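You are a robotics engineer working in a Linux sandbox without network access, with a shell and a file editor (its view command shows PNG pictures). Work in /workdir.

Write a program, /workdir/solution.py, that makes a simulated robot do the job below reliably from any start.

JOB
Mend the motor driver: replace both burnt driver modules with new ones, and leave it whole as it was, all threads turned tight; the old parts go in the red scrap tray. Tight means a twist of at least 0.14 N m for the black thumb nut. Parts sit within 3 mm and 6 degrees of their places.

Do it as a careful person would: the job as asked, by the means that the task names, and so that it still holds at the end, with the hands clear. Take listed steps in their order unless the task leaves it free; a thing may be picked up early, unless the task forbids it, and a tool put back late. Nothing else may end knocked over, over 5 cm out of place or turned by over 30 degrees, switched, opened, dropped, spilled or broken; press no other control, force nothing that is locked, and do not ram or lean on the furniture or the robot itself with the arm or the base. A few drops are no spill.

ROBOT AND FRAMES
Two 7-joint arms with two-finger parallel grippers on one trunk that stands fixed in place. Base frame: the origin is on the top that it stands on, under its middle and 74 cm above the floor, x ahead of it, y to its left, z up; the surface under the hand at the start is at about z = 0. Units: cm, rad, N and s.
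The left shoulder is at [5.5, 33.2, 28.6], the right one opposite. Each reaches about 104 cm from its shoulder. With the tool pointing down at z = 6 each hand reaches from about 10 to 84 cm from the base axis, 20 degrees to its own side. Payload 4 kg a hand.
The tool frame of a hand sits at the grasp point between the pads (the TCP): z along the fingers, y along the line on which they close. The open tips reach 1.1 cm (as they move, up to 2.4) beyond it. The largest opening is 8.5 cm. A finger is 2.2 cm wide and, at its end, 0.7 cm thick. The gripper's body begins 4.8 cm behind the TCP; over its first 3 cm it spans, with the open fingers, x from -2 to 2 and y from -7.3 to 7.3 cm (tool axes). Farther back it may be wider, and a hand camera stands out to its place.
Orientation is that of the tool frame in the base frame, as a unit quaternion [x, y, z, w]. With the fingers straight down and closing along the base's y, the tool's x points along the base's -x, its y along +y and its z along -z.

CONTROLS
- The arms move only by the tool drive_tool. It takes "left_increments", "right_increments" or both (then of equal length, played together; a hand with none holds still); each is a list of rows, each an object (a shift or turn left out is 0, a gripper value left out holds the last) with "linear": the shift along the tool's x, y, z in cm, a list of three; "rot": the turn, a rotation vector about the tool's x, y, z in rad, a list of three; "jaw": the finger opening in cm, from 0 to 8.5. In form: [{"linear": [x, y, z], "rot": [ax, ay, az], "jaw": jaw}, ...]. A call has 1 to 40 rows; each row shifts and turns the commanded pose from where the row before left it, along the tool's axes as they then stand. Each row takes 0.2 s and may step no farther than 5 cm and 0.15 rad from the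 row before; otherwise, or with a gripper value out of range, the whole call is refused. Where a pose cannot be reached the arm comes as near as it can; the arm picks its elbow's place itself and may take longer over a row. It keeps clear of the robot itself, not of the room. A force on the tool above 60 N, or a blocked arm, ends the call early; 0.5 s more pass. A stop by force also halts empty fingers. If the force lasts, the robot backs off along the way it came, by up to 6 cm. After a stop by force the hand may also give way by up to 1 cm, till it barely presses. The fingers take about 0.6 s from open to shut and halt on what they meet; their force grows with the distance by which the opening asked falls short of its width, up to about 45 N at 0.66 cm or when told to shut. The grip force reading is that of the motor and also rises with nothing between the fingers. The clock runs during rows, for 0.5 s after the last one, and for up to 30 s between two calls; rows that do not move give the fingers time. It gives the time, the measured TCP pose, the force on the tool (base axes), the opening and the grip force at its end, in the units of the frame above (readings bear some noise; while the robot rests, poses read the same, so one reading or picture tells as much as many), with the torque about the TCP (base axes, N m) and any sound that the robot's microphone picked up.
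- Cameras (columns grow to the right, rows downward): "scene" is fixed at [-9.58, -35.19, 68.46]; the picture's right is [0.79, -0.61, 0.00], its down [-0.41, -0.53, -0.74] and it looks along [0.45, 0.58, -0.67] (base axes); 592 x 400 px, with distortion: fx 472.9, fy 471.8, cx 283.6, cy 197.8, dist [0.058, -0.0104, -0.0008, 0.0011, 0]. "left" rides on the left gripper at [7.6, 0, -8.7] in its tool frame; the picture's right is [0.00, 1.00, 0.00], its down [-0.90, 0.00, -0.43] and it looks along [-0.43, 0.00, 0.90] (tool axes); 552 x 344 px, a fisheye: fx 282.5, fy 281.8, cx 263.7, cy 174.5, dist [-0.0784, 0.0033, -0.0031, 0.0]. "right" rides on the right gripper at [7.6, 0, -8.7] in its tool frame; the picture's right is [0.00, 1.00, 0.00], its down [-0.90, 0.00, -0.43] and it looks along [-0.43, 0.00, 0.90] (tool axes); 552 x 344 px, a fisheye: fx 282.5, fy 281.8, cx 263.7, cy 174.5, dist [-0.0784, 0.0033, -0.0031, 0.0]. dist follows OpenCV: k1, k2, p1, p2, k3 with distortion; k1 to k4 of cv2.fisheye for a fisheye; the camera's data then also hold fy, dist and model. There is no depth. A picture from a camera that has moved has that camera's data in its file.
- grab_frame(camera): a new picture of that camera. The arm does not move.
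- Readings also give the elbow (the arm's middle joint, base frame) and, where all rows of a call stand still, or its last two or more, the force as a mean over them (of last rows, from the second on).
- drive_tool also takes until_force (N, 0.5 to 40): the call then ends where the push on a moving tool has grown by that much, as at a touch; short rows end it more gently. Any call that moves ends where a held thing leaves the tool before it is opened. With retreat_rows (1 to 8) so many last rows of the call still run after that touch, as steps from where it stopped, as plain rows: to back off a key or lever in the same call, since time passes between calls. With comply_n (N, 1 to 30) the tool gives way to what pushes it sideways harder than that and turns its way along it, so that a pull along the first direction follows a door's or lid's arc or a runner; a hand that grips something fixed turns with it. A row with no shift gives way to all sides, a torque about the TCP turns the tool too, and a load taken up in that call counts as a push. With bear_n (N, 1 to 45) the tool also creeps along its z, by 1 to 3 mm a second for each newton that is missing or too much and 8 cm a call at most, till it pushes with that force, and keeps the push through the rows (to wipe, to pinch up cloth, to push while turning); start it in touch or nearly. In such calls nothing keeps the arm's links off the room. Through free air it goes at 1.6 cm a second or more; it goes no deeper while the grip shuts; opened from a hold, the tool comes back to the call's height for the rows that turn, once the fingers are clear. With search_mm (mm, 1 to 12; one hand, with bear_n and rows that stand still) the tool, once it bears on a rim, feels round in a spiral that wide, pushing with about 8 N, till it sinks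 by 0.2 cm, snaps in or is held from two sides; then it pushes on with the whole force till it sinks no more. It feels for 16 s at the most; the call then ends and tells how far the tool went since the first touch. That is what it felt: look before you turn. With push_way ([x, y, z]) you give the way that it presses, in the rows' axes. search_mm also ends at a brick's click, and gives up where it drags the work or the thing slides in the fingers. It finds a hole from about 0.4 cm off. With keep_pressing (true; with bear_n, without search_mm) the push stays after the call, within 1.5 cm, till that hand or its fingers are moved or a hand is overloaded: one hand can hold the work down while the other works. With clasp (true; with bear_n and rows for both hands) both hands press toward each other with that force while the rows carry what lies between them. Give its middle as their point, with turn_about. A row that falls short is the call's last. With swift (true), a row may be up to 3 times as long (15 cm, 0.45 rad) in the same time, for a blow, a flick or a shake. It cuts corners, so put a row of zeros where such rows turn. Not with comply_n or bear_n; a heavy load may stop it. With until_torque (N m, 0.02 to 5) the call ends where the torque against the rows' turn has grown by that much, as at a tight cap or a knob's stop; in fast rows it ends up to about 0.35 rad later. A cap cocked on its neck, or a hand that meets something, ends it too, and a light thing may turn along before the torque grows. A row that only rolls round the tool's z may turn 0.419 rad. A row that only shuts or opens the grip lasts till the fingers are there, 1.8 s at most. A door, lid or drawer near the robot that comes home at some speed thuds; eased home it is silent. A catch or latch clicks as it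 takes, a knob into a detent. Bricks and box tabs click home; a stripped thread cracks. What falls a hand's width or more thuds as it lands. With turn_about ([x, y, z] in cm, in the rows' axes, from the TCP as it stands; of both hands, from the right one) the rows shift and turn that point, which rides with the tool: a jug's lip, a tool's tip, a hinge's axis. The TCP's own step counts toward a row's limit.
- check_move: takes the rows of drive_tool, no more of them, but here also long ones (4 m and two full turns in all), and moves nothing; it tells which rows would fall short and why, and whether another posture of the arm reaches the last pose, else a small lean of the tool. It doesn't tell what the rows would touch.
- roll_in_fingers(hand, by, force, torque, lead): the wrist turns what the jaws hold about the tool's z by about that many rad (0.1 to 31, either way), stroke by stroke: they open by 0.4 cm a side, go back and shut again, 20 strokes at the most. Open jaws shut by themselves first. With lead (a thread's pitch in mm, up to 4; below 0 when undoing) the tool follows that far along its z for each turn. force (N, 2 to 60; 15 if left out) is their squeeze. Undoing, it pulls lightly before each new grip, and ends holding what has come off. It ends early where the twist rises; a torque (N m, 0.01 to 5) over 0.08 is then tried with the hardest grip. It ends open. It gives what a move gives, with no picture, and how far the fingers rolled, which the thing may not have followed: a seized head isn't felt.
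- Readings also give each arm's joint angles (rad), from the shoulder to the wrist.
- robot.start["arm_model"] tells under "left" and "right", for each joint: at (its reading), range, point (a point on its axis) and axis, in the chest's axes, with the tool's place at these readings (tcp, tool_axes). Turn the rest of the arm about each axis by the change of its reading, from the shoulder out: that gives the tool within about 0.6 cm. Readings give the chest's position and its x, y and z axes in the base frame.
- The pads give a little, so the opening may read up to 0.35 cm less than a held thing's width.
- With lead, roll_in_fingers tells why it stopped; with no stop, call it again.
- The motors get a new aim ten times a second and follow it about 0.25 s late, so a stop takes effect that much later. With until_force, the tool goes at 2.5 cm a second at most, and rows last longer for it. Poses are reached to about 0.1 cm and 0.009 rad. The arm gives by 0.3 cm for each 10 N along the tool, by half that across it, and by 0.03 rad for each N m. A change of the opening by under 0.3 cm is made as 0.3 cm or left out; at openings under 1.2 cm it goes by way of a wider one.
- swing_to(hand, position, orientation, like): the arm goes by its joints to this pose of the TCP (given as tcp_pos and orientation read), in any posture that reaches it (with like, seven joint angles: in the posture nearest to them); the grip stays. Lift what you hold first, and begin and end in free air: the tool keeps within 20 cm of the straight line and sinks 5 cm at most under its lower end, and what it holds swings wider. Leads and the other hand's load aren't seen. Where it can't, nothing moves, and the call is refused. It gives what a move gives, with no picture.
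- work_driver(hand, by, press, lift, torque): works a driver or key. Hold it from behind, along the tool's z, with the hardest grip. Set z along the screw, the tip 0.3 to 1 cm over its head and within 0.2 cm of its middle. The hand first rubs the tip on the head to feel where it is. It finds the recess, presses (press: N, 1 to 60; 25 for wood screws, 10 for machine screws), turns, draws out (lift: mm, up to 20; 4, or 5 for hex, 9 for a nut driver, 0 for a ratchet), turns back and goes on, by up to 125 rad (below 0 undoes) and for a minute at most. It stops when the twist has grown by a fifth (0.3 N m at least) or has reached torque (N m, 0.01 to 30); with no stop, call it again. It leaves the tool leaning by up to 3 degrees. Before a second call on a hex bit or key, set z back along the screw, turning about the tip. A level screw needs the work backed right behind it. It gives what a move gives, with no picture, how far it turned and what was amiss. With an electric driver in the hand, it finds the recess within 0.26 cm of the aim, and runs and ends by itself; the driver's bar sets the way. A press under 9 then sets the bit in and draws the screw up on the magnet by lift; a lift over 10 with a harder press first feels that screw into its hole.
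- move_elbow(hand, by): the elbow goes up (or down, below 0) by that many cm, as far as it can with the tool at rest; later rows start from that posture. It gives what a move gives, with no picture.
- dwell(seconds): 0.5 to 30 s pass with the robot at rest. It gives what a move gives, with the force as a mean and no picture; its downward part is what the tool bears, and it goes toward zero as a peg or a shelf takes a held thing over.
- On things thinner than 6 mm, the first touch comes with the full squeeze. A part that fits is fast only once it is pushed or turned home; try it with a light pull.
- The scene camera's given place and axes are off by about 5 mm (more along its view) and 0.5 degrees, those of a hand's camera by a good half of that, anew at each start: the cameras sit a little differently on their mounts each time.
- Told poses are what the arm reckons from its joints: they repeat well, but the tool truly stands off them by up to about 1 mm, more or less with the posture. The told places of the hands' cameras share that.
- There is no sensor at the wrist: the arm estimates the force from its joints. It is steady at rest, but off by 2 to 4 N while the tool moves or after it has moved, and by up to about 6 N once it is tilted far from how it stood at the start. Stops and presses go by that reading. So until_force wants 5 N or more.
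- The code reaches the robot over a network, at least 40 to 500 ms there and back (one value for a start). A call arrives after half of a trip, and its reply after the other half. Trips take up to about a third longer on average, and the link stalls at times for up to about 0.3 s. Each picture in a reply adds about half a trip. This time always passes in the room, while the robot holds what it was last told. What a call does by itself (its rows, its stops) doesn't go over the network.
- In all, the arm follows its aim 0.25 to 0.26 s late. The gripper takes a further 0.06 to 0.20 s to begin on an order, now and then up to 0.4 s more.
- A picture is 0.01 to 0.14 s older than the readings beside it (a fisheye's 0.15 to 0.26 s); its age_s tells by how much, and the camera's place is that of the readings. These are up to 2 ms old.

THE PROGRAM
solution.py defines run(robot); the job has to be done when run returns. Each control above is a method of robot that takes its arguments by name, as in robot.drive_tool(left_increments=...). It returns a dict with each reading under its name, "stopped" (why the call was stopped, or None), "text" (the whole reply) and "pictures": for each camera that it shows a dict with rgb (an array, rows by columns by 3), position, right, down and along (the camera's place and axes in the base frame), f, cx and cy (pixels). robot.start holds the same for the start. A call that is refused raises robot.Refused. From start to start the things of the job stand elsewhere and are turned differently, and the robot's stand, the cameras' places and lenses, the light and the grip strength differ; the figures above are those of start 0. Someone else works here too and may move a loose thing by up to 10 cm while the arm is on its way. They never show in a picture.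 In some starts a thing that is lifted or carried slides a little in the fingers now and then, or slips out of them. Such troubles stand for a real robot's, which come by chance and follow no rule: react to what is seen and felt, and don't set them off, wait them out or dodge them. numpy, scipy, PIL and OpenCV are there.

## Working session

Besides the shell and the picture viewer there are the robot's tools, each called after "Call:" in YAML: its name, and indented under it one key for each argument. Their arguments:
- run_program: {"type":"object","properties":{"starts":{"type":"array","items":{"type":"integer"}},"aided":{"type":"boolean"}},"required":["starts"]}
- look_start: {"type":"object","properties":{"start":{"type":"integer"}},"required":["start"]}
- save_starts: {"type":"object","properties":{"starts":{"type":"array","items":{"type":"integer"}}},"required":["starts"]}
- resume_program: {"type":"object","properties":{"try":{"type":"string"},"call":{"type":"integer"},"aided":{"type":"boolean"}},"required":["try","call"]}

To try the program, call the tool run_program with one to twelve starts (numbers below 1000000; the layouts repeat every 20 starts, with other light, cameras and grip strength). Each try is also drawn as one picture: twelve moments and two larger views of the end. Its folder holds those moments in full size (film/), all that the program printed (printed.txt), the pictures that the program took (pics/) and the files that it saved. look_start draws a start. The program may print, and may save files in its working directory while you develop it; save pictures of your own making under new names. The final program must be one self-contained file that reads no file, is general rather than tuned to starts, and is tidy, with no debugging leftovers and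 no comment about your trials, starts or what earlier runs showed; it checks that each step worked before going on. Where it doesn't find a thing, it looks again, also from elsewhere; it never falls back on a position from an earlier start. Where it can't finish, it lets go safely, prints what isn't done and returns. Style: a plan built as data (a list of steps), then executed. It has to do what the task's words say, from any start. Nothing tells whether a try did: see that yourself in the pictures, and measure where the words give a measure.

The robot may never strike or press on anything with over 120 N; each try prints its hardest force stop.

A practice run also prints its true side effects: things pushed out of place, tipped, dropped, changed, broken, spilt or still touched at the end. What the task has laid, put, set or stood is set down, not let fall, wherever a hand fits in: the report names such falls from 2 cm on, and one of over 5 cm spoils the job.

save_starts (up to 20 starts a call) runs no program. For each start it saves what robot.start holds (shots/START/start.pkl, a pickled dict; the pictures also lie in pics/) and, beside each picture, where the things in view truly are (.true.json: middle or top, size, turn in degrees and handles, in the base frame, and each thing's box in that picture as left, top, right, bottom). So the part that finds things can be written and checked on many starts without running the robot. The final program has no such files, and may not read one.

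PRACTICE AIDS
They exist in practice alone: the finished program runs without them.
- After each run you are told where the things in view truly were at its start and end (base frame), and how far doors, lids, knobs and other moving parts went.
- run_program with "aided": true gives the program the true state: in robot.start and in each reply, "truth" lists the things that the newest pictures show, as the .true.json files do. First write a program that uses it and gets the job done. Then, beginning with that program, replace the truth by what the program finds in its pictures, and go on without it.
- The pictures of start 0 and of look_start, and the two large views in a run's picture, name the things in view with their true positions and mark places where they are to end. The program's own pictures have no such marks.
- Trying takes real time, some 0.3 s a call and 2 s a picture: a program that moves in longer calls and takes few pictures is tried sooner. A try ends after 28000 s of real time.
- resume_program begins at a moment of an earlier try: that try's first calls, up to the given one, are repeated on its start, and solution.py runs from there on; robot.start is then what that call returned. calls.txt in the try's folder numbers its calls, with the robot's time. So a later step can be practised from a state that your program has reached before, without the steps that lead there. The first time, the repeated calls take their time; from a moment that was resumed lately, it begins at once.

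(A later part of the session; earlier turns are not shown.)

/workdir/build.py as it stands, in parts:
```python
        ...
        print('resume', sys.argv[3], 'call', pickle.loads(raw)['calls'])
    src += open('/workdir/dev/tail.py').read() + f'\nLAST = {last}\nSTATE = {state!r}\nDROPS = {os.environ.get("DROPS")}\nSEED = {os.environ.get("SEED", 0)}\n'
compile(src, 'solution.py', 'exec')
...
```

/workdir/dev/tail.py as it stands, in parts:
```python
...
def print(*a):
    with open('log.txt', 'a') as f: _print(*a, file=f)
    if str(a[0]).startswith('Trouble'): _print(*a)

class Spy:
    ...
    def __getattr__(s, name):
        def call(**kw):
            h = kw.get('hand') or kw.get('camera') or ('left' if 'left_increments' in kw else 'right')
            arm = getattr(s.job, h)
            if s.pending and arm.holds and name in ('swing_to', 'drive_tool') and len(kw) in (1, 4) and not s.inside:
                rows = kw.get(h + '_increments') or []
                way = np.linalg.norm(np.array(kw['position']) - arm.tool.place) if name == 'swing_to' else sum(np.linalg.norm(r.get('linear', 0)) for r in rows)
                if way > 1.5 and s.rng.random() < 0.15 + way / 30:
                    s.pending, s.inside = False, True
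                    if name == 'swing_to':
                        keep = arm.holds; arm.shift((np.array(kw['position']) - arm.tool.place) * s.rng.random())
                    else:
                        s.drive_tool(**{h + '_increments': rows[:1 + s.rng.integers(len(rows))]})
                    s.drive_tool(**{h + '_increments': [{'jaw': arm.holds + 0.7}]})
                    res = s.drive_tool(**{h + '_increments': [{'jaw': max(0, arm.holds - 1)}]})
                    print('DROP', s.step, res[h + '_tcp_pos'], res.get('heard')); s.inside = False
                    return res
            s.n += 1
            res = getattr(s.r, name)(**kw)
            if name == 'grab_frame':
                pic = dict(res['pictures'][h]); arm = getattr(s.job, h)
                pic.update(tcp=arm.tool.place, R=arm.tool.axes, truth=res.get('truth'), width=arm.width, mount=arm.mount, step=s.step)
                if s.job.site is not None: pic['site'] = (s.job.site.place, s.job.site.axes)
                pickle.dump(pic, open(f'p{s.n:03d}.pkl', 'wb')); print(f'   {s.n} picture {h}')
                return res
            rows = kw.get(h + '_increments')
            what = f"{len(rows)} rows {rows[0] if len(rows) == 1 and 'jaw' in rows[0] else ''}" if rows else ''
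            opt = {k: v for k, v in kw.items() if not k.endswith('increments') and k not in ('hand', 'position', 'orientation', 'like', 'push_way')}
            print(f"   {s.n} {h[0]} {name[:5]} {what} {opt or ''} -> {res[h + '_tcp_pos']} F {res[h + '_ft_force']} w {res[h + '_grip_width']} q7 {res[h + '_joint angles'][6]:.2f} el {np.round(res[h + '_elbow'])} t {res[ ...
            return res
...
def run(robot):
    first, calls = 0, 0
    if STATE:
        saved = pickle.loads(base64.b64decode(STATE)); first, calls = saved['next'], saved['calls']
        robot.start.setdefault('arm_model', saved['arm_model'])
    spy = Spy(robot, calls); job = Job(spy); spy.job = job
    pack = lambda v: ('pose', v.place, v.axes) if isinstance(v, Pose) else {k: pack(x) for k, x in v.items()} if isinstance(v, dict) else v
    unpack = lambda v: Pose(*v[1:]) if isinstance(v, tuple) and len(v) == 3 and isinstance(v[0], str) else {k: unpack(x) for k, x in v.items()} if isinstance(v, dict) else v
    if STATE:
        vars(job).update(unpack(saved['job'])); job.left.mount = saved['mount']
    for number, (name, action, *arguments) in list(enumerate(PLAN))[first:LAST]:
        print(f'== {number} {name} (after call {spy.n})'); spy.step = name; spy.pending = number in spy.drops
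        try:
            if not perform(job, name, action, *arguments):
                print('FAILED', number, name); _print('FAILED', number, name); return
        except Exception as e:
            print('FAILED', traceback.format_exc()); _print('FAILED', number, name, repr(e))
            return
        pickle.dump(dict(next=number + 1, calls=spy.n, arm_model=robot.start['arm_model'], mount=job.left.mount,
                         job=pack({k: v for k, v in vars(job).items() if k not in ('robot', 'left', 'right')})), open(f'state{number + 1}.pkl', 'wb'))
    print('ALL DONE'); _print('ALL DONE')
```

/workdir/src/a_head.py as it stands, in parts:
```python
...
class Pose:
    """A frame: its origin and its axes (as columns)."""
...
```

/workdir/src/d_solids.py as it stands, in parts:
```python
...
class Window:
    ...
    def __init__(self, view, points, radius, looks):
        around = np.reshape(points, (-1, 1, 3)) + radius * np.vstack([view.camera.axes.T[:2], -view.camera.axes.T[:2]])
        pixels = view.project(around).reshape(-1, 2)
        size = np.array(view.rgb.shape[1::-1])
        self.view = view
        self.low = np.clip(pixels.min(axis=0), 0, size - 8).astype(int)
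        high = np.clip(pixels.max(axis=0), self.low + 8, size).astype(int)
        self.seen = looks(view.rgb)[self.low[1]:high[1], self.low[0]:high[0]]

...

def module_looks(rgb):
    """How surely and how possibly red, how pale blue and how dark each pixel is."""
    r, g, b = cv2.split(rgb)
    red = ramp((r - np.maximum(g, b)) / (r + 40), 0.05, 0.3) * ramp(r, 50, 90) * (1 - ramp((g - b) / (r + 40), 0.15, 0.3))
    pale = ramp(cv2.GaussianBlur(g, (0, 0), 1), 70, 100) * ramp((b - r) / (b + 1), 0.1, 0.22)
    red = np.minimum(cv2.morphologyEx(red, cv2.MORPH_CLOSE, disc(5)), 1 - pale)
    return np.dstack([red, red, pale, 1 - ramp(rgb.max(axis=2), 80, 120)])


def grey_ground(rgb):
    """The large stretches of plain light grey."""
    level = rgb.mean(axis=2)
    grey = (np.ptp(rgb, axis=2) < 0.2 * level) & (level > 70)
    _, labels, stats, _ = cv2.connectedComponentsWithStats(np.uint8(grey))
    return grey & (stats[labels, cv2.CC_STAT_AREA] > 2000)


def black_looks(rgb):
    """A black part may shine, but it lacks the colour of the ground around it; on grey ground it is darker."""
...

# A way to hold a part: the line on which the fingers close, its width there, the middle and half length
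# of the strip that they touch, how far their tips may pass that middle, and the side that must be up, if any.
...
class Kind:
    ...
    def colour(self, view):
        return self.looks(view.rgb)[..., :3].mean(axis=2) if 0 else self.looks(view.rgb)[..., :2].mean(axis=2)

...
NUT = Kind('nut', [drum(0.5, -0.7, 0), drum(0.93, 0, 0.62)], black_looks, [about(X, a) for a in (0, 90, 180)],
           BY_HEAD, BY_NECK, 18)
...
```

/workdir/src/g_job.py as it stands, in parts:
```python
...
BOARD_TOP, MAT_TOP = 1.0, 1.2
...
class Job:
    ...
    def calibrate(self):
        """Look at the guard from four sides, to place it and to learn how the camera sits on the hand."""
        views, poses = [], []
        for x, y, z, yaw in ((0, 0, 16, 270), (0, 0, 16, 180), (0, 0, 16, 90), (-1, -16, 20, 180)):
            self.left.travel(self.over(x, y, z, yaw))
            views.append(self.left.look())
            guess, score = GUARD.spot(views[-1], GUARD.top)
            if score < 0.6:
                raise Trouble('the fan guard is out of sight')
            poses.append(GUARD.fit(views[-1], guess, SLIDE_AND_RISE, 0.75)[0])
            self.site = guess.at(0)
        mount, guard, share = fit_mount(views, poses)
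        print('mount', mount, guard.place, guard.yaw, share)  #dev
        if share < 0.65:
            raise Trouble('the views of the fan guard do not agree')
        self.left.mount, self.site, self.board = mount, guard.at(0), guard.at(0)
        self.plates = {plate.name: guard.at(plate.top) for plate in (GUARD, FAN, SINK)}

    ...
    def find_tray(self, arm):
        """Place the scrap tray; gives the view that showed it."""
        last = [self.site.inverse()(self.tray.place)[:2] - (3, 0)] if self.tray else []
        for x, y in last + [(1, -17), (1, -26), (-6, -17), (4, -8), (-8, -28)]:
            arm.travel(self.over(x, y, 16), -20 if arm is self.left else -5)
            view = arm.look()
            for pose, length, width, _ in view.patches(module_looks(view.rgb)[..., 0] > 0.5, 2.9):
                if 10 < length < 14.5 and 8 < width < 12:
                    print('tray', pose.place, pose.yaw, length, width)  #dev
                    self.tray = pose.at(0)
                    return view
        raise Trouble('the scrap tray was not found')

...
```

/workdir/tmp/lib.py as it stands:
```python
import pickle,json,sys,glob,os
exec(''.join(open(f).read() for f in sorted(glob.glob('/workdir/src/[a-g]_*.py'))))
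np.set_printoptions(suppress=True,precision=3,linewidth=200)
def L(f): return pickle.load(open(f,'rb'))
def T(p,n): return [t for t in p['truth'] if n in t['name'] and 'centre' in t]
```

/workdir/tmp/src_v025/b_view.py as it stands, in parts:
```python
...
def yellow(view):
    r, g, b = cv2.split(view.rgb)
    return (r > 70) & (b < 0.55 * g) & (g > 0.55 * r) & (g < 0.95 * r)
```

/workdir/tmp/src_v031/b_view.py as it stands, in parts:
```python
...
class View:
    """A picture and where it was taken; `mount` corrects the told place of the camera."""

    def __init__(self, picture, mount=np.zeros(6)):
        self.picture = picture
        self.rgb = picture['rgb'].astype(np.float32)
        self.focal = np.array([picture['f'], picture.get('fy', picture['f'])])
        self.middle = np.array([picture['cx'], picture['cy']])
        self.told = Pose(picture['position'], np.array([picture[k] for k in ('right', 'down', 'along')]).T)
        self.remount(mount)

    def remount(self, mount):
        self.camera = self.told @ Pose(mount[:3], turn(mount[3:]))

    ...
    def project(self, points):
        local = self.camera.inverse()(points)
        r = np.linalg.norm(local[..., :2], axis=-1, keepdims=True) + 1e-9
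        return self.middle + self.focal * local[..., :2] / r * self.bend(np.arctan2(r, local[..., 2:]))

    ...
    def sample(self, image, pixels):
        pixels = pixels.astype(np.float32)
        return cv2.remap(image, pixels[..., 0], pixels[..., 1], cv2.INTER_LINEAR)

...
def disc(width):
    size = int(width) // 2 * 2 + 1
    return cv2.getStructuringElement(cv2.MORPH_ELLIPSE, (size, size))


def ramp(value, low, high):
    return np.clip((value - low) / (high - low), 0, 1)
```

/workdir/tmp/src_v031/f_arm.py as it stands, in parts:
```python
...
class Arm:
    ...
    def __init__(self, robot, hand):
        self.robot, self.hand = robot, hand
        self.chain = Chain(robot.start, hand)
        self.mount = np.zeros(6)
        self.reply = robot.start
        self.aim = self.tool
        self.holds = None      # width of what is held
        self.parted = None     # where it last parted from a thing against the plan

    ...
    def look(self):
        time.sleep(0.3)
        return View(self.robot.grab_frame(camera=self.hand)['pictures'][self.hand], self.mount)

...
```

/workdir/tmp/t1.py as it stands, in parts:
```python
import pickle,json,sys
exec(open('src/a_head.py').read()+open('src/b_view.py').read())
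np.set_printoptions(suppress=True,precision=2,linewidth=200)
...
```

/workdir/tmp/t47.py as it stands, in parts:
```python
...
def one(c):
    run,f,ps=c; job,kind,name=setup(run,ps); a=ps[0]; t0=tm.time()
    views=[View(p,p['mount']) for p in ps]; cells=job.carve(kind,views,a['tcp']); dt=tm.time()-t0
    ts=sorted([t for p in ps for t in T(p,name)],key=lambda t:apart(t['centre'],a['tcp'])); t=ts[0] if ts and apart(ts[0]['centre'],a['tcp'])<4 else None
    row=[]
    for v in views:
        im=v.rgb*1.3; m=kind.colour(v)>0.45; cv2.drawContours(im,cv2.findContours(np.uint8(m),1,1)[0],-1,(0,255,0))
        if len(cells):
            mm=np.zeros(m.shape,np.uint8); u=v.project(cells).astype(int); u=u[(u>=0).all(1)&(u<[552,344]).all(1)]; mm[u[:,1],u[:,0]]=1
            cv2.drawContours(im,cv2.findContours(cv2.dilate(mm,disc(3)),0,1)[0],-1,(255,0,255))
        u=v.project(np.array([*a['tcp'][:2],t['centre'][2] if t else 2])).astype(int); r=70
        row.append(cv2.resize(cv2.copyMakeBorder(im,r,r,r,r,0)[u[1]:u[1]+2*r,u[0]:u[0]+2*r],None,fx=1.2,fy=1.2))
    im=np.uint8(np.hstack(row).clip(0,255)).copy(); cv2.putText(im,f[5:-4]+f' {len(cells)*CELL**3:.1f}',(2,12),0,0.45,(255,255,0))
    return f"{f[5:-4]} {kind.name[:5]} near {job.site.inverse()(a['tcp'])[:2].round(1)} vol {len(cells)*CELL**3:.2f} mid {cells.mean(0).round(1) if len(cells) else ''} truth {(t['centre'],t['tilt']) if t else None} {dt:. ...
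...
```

View /workdir/tmp/v.png

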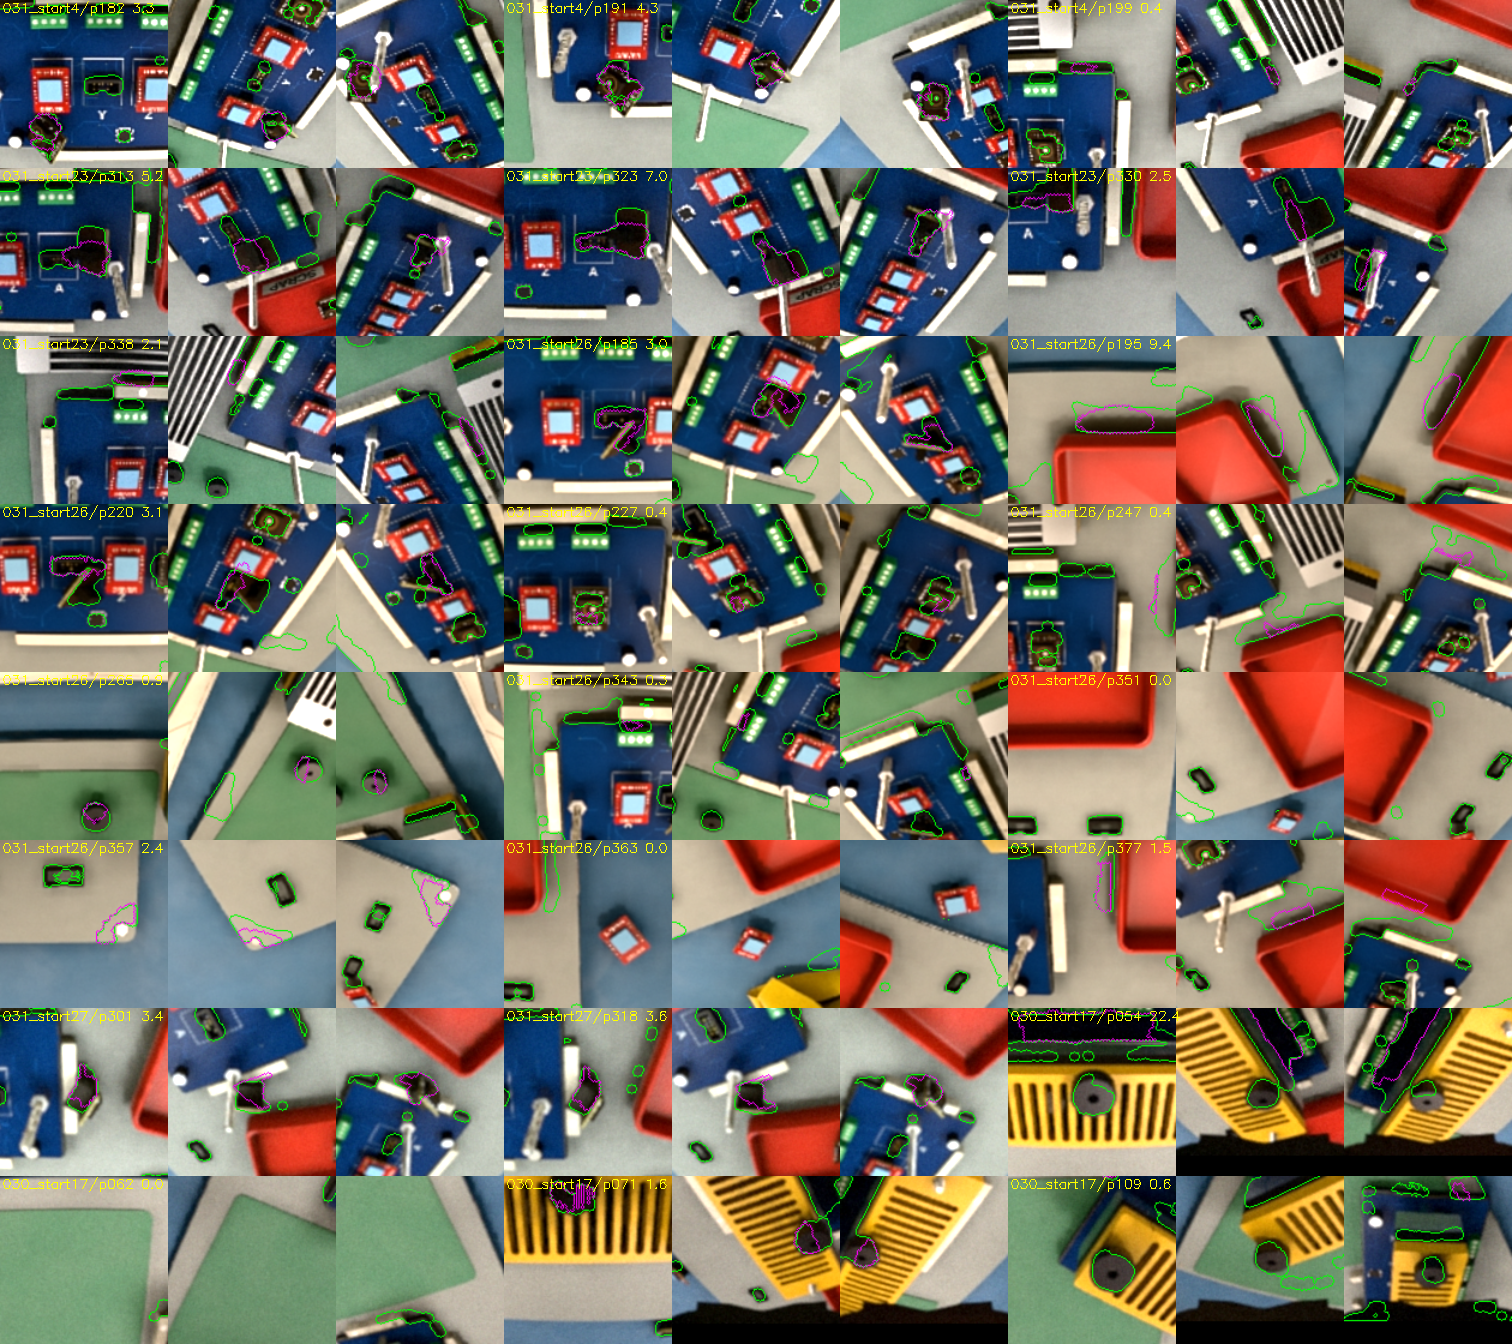

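```bash
cd /workdir && cat > tmp/t48.py <<'E'
exec(open('tmp/lib.py').read())
W={}
for d in sorted(glob.glob('runs/02[79]_*')+glob.glob('runs/03*')):
    ps=[L(f) for f in sorted(glob.glob(d+'/p0[0-4]*.pkl'))]; ps=[p for p in ps if p['step']=='measure the driver'][-4:]
    st=L(d+'/state3.pkl'); site=Pose(*st['job']['site'][1:]); out=[]
    for p in ps:
        v=View(p,st['mount']); pts=site([[(x,y,1) for x in (-10.5,-9,-7.5) for y in range(-10,9,2)]])
        out.append(np.median(v.sample(v.rgb,v.project(pts))[0],axis=0))
    W[d[5:]]=np.median(out,axis=0); print(d[5:],*[o.round() for o in out])
pickle.dump(W,open('tmp/white.pkl','wb'))
E
python3 tmp/t48.py
```

```text
027_start0 [141. 147. 139.] [151. 158. 150.] [151. 158. 149.] [157. 164. 155.]
027_start1 [135. 138. 130.] [139. 143. 135.] [147. 151. 142.] [133. 137. 130.]
027_start12 [155. 156. 154.] [157. 158. 155.] [148. 149. 146.] [160. 161. 158.]
027_start14 [129. 130. 120.] [136. 135. 127.] [137. 137. 128.] [127. 128. 120.]
027_start15 [158. 164. 159.] [164. 169. 166.] [166. 173. 168.] [155. 160. 157.]
027_start16 [139. 140. 131.] [154. 156. 146.] [145. 145. 136.] [135. 136. 127.]
027_start2 [182. 184. 170.] [180. 183. 168.] [189. 192. 177.] [174. 176. 163.]
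027_start9 [149. 143. 131.] [144. 138. 127.] [154. 148. 135.] [148. 142. 130.]
029_start0 [140. 147. 138.] [152. 158. 149.] [151. 158. 149.] [157. 164. 155.]
029_start10 [180. 170. 154.] [160. 150. 135.] [177. 167. 151.] [167. 158. 143.]
029_start13 [134. 144. 142.] [141. 151. 149.] [141. 151. 149.] [145. 155. 153.]
029_start17 [163. 156. 143.] [145. 139. 127.] [149. 142. 129.] [146. 139. 128.]
029_start18 [169. 180. 176.] [172. 183. 180.] [174. 185. 182.] [164. 175. 172.]
029_start19 [175. 177. 171.] [167. 171. 163.] [173. 176. 170.] [161. 164. 158.]
029_start3 [163. 163. 159.] [141. 140. 137.] [158. 160. 154.] [147. 148. 144.]
029_start4 [160. 159. 149.] [155. 155. 144.] [163. 162. 152.] [171. 170. 160.]
029_start5 [172. 167. 156.] [161. 155. 146.] [157. 152. 143.] [164. 160. 150.]
029_start6 [120. 123. 123.] [119. 122. 123.] [113. 116. 116.] [119. 122. 122.]
029_start7 [143. 150. 143.] [134. 141. 134.] [146. 153. 146.] [152. 159. 152.]
029_start8 [129. 132. 128.] [127. 129. 124.] [120. 123. 118.] [128. 132. 126.]
030_start1 [134. 139. 131.] [139. 143. 134.] [146. 150. 142.] [133. 137. 129.]
030_start12 [152. 152. 150.] [168. 170. 168.] [153. 155. 152.] [171. 172. 169.]
030_start15 [157. 163. 158.] [163. 168. 165.] [166. 173. 168.] [155. 160. 156.]
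030_start17 [163. 155. 143.] [145. 138. 125.] [150. 144. 132.] [147. 139. 128.]
030_start2 [182. 185. 171.] [180. 182. 168.] [190. 192. 177.] [174. 177. 163.]
030_start3 [163. 163. 159.] [140. 141. 137.] [158. 160. 154.] [147. 148. 144.]
030_start4 [160. 159. 150.] [155. 154. 144.] [163. 162. 152.] [171. 170. 160.]
030_start9 [149. 143. 132.] [144. 138. 127.] [154. 148. 135.] [147. 142. 130.]
031_start11 [138. 143. 135.] [149. 154. 146.] [148. 153. 145.] [145. 149. 142.]
031_start21 [150. 150. 133.] [136. 138. 121.] [147. 148. 129.] [153. 154. 136.]
031_start22 [167. 169. 160.] [155. 157. 148.] [157. 159. 150.] [156. 158. 149.]
031_start23 [126. 126. 122.] [125. 126. 120.] [115. 116. 111.] [118. 119. 113.]
031_start25 [173. 170. 160.] [172. 169. 159.] [166. 164. 154.] [172. 170. 159.]
031_start26 [163. 152. 130.] [156. 145. 125.] [147. 136. 116.] [147. 137. 117.]
031_start27 [158. 162. 152.] [145. 150. 140.] [159. 164. 153.] [159. 164. 154.]
031_start4 [161. 160. 149.] [156. 154. 145.] [163. 162. 152.] [171. 170. 160.]
```

```bash
cd /workdir && python3 - <<'E'
def rep(a,b,n=1):
    global s
    assert s.count(a)==n,(a,s.count(a))
    s=s.replace(a,b)
s=open('src/d_solids.py').read()
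a=s.index("def grey_ground"); b=s.index("# A way to hold")
s=s[:a]+'''def black_looks(view):
    """The same for a black part. It has no colour, and only its lit faces are as light as a shadow on the grey board."""
    r, g, b = cv2.split(np.float32(cv2.GaussianBlur(view.rgb, (0, 0), 0.8) / view.grey))
    level, cold = (r + g + b) / 3, np.maximum(g, b)
    plain = (1 - ramp((cold - r) / (cold + 0.1), 0.18, 0.3)) * (1 - ramp(r - b, 0.25, 0.4))
    dark = 1 - ramp(level, 0.15, 0.35)
    possibly = plain * (1 - ramp(level, 0.6, 0.85)) * cv2.dilate(plain * dark, disc(41))
    possibly = cv2.morphologyEx(cv2.morphologyEx(possibly, cv2.MORPH_CLOSE, disc(3)), cv2.MORPH_OPEN, disc(9))
    return np.dstack([np.minimum(possibly, dark), possibly, ramp(level, 0.08, 0.22), dark])


'''+s[b:]
rep("looks(view.rgb)[self.low","looks(view)[self.low")
rep("def module_looks(rgb):","def module_looks(view):")
rep("    r, g, b = cv2.split(rgb)\n","    r, g, b = cv2.split(view.rgb)\n")
rep("ramp(rgb.max(axis=2), 80, 120)","ramp(view.rgb.max(axis=2), 80, 120)")
rep("self.looks(view.rgb)[..., :3].mean(axis=2) if 0 else self.looks(view.rgb)[..., :2].mean(axis=2)","self.looks(view)[..., 1]")
open('src/d_solids.py','w').write(s)
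s=open('src/b_view.py').read()
rep('''    """A picture and where it was taken; `mount` corrects the told place of the camera."""

    def __init__(self, picture, mount=np.zeros(6)):
        self.picture = picture
''','''    """A picture and where it was taken; `mount` corrects the camera's told place, `grey` is how it shows the board."""

    def __init__(self, picture, mount=np.zeros(6), grey=None):
        self.picture, self.grey = picture, grey
''')
open('src/b_view.py','w').write(s)
s=open('src/f_arm.py').read()
rep("self.mount = np.zeros(6)\n","self.mount, self.grey = np.zeros(6), None\n")
rep("[self.hand], self.mount)","[self.hand], self.mount, self.grey)")
open('src/f_arm.py','w').write(s)
s=open('src/g_job.py').read()
rep("module_looks(view.rgb)","module_looks(view)")
rep('''        self.plates = {plate.name''','''        bare = self.board([[(x, y, BOARD_TOP) for x in (-10.5, -9, -7.5) for y in range(-10, 9, 2)]])
        self.left.grey = np.median([view.sample(view.rgb, view.project(bare)) for view in views], axis=(0, 1, 2))
        self.plates = {plate.name''')
open('src/g_job.py','w').write(s)
s=open('dev/tail.py').read()
rep("mount=arm.mount, step","mount=arm.mount, grey=arm.grey, step")
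rep("job.left.mount = saved['mount']","job.left.mount = saved['mount']; job.left.grey = saved.get('grey')")
rep("mount=job.left.mount,","mount=job.left.mount, grey=job.left.grey,")
open('dev/tail.py','w').write(s)
E
cat >> tmp/lib.py <<'E'
WHITE=L('/workdir/tmp/white.pkl')
def V(p,run=None): return View(p,p['mount'],p.get('grey') if p.get('grey') is not None else WHITE.get(run))
E
sed -i "s/View(p,p\['mount'\])/V(p,run)/" tmp/t33.py tmp/t43.py tmp/t45.py tmp/t47.py
cat > tmp/mat.sh <<'E'
python3 tmp/t33.py NUT $(cd runs; ls -d 027_* 029_* | grep -v start4$) > tmp/o1.txt; python3 - <<'F'
import re,numpy as np
rows=[]
for l in open('/workdir/tmp/o1.txt'):
    m=re.search(r'\[(.*?)\] low (\S+) tilt (\d+)/(\d+).*wrong \[(.*?)\]',l)
    if not m or m[3]!=m[4]: print(l[:160].strip()); continue
    rows.append([*map(float,m[1].split()),float(m[5].split()[-1])])
r=np.array(rows); np.set_printoptions(precision=3,suppress=True); print(len(r),r.mean(0),r.std(0),r.max(0),r.min(0))
F
E
cp tmp/o1.txt tmp/o1_old.txt; bash tmp/mat.sh; python3 tmp/t43.py | awk '{$1=$1};1' | cut -c1-110; python3 tmp/t47.py 031_start4 031_start23 031_start26 031_start27 031_start11 031_start22 030_start17
```

```text
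runs/027_start12/p050.pkl NONE [np.float64(0.535), np.float64(0.539), np.float64(0.858)] {'name': 'black thumb nut', 'centre': [40.5, 27.1, 1.9], 'size': [1.9,
runs/027_start12/p434.pkl NONE [np.float64(0.655), np.float64(0.777), np.float64(0.971)] {'name': 'black thumb nut', 'centre': [40.6, 27.1, 1.9], 'size': [1.9,
runs/029_start0/p082.pkl [-0.035  0.081  0.23 ] low 1.20 tilt 90/0 yaw -171 wrong [0.271] 2.4s
runs/029_start0/p418.pkl [-0.049  0.056  0.23 ] low 1.20 tilt 90/0 yaw -174 wrong [0.29] 2.5s
runs/029_start0/p458.pkl [-0.047  0.003  0.23 ] low 1.20 tilt 90/0 yaw -175 wrong [0.252] 3.0s
runs/029_start13/p051.pkl NONE [np.float64(0.559), np.float64(0.557), np.float64(0.702)] {'name': 'black thumb nut', 'centre': [40.5, 26.9, 1.9], 'size': [1.9,
runs/029_start13/p082.pkl [ 3.892 -0.032  0.23 ] low 1.20 tilt 90/0 yaw -35 wrong [0.896 0.273] 3.9s
runs/029_start13/p390.pkl [4.095 0.027 0.23 ] low 1.20 tilt 90/0 yaw 147 wrong [0.528 0.249] 5.1s
runs/029_start13/p452.pkl [ 0.045 -0.003  0.23 ] low 1.20 tilt 90/0 yaw 142 wrong [0.378] 2.4s
runs/029_start6/p080.pkl [4.18  0.231 0.23 ] low 1.20 tilt 90/0 yaw 147 wrong [0.509 0.281] 5.4s
runs/029_start6/p369.pkl [4.249 0.123 0.23 ] low 1.20 tilt 90/0 yaw 123 wrong [0.554 0.32 ] 5.1s
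runs/029_start6/p429.pkl NONE [np.float64(0.459), np.float64(0.464), np.float64(0.463)] {'name': 'black thumb nut', 'centre': [40.5, 27.0, 1.9], 'size': [1.9, 1
runs/029_start8/p047.pkl NONE [np.float64(0.53), np.float64(0.54), np.float64(0.918)] {'name': 'black thumb nut', 'centre': [40.5, 27.1, 1.9], 'size': [1.9, 1.9
runs/029_start8/p078.pkl [3.896 0.11  0.23 ] low 1.20 tilt 90/0 yaw 147 wrong [1.008 0.263] 3.7s
runs/029_start8/p397.pkl [3.937 0.129 0.23 ] low 1.20 tilt 90/0 yaw 139 wrong [0.786 0.253] 4.1s
runs/029_start8/p469.pkl NONE [np.float64(0.409), np.float64(0.418), np.float64(0.41)] {'name': 'black thumb nut', 'centre': [40.5, 27.1, 1.9], 'size': [1.9, 1.
60 [0.257 0.02  0.013 0.181] [1.001 0.055 0.058 0.049] [4.045 0.142 0.281 0.37 ] [-0.204 -0.084 -0.     0.074]
runs/029_start4/p069.pkl [ 0.088 0.013 -0.08 ] low 1.00 tilt 180/180 wrong [0.072] 1.8s
runs/029_start4/p161.pkl [ 0.093 0.032 -0.08 ] low 1.00 tilt 180/180 wrong [0.085] 1.8s
runs/029_start4/p257.pkl [ 0.09 0.039 -0.08 ] low 1.00 tilt 180/180 wrong [0.085] 1.6s
runs/029_start4/p342.pkl [ 0.138 -0.027 -0.08 ] low 1.00 tilt 180/180 wrong [0.08] 1.5s
runs/030_start1/p070.pkl [ 0.16 0.048 -0.3 ] low 1.00 tilt 0/90 BAD wrong [0.121] 1.2s
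runs/030_start1/p148.pkl [ 0.086 0.107 -0.08 ] low 1.00 tilt 180/180 wrong [0.082] 1.2s
runs/030_start1/p168.pkl [ 0.066 0.108 -0.08 ] low 1.00 tilt 180/180 wrong [0.075] 1.4s
runs/030_start1/p191.pkl [ 0.03 0.08 -0.07] low 1.00 tilt 90/90 wrong [0.053] 1.4s
runs/030_start1/p213.pkl [ 0.027 0.099 -0.07 ] low 1.00 tilt 90/90 wrong [0.071] 1.5s
runs/030_start1/p231.pkl [ 0.1 0.067 -0.07 ] low 1.00 tilt 90/90 wrong [0.097] 1.5s
runs/030_start1/p252.pkl [ 0.083 0.067 -0.07 ] low 1.00 tilt 90/90 wrong [0.032] 1.5s
runs/030_start1/p274.pkl [ 0.03 0.1 -0.07] low 1.00 tilt 90/90 wrong [0.073] 1.5s
runs/030_start1/p295.pkl [-0.01 0.054 -0.07 ] low 1.00 tilt 90/90 wrong [0.036] 1.4s
runs/030_start1/p317.pkl [ 0.104 0.109 -0.07 ] low 1.00 tilt 90/90 wrong [0.106] 1.5s
runs/030_start17/p054.pkl NONE [np.float64(0.905)] [35.3, 15.0, 8.2] 0
runs/030_start2/p073.pkl [ 0.033 0.141 -0.477] low 0.29 tilt 90/180 BAD wrong [0.101] 1.1s
runs/030_start2/p127.pkl NONE [np.float64(4.383)] [23.4, 0.3, 3.3] 177
runs/030_start3/p127.pkl [ 0.026 0.061 -0.08 ] low 1.00 tilt 180/180 wrong [0.077] 1.2s
runs/030_start3/p149.pkl [-0.041 0.102 -0.07 ] low 1.00 tilt 90/90 wrong [0.054] 1.5s
runs/030_start3/p170.pkl [ 0.003 0.116 -0.07 ] low 1.00 tilt 90/90 wrong [0.122] 1.5s
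runs/030_start3/p191.pkl [-0.032 0.05 -0.07 ] low 1.00 tilt 90/90 wrong [0.043] 1.6s
runs/030_start3/p213.pkl [ 0.167 0.239 -0.07 ] low 1.00 tilt 90/90 wrong [0.12] 1.5s
runs/030_start3/p231.pkl [ 0.031 -0.16 -0.07 ] low 1.00 tilt 90/90 wrong [0.105] 1.5s
runs/030_start3/p253.pkl [ 0.282 0.298 -0.07 ] low 1.00 tilt 90/90 wrong [0.086] 1.6s
runs/030_start3/p271.pkl [-0.044 0.087 -0.07 ] low 1.00 tilt 90/90 wrong [0.051] 1.4s
runs/030_start3/p292.pkl [ 0.006 0.037 -0.07 ] low 1.00 tilt 90/90 wrong [0.115] 1.4s
runs/030_start4/p169.pkl NONE [] [29.8, 22.3, 1.9] 51
runs/030_start4/p320.pkl NONE [] [29.8, 22.3, 1.9] 51
runs/030_start4/p458.pkl NONE [] [29.8, 22.3, 1.9] 51
031_start4/p182 burnt near [-0.1  2.6] vol 5.68 mid [30.6 17.   3.1] truth None 1.2s
031_start4/p191 burnt near [-3.2  6.7] vol 6.12 mid [30.5 17.2  3.2] truth ([30.2, 17.0, 2.7], 42) 1.2s
031_start4/p199 burnt near [ 4.  -7.6] vol 5.50 mid [39.5  6.4  2.5] truth None 1.1s
031_start23/p313 burnt near [ 0.8 -6.2] vol 6.10 mid [29.1 10.9  3.3] truth ([29.4, 10.7, 3.2], 135) 1.3s
031_start23/p323 burnt near [-0.3 -4.2] vol 7.92 mid [29.2 10.9  3.3] truth ([29.4, 10.7, 3.2], 135) 1.2s
031_start23/p330 burnt near [-3.5 -8.4] vol 1.94 mid [28.4 10.6  3.1] truth None 1.1s
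031_start23/p338 burnt near [3.4 7.1] vol 3.18 mid [34.7 21.4  2.2] truth None 1.0s
031_start26/p185 burnt near [-0.   3.1] vol 4.20 mid [32.9 12.9  3.1] truth ([32.1, 12.8, 3.0], 124) 1.0s
031_start26/p195 burnt near [  9.3 -15.2] vol 14.02 mid [42.5 -4.5  2.4] truth None 0.9s
031_start26/p220 burnt near [-1.2  0.9] vol 5.05 mid [32.8 13.   3.2] truth ([32.1, 12.8, 3.0], 124) 1.1s
031_start26/p227 burnt near [ 1.2 -4.4] vol 1.38 mid [34.2  8.   4.1] truth ([33.4, 7.6, 2.8], 0) 0.9s
031_start26/p247 burnt near [ 3.9 -7.5] vol 7.62 mid [39.5  6.4  2.4] truth None 0.9s
031_start26/p265 burnt near [11.2 15.8] vol 1.28 mid [41.3 27.   2.8] truth None 1.1s
031_start26/p343 burnt near [2.5 7.2] vol 5.58 mid [39.2 17.7  2.3] truth None 1.0s
031_start26/p351 burnt near [ -1.7 -20.6] vol 0.00 mid  truth None 1.1s
031_start26/p357 burnt near [-10.1 -22.8] vol 1.30 mid [26.2 -9.5  2.3] truth None 1.2s
031_start26/p363 burnt near [ -1.9 -26.6] vol 0.00 mid  truth None 1.2s
031_start26/p377 burnt near [  0.5 -11.5] vol 0.18 mid [36.8  1.6  3.2] truth None 1.2s
031_start27/p301 burnt near [  0.1 -10.4] vol 10.85 mid [33.9  1.   2.2] truth ([33.2, 1.7, 2.4], 92) 1.1s
031_start27/p318 burnt near [  0.3 -10.4] vol 18.02 mid [33.8  0.6  2.2] truth ([33.2, 1.7, 2.4], 92) 0.9s
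030_start17/p054 nut near [ 1.7 -2.1] vol 2.89 mid [35.3 15.   8.4] truth ([35.3, 15.0, 8.2], 0) 0.9s
030_start17/p062 nut near [ 7. 15.] vol 0.00 mid  truth None 1.2s
030_start17/p071 nut near [-1.7 -2.7] vol 2.51 mid [35.2 15.1  8.4] truth ([35.3, 15.0, 8.2], 0) 0.9s
030_start17/p109 nut near [ 8.7 16.9] vol 3.75 mid [44.6 33.1  2. ] truth ([41.9, 32.9, 8.4], 5) 0.9s
```

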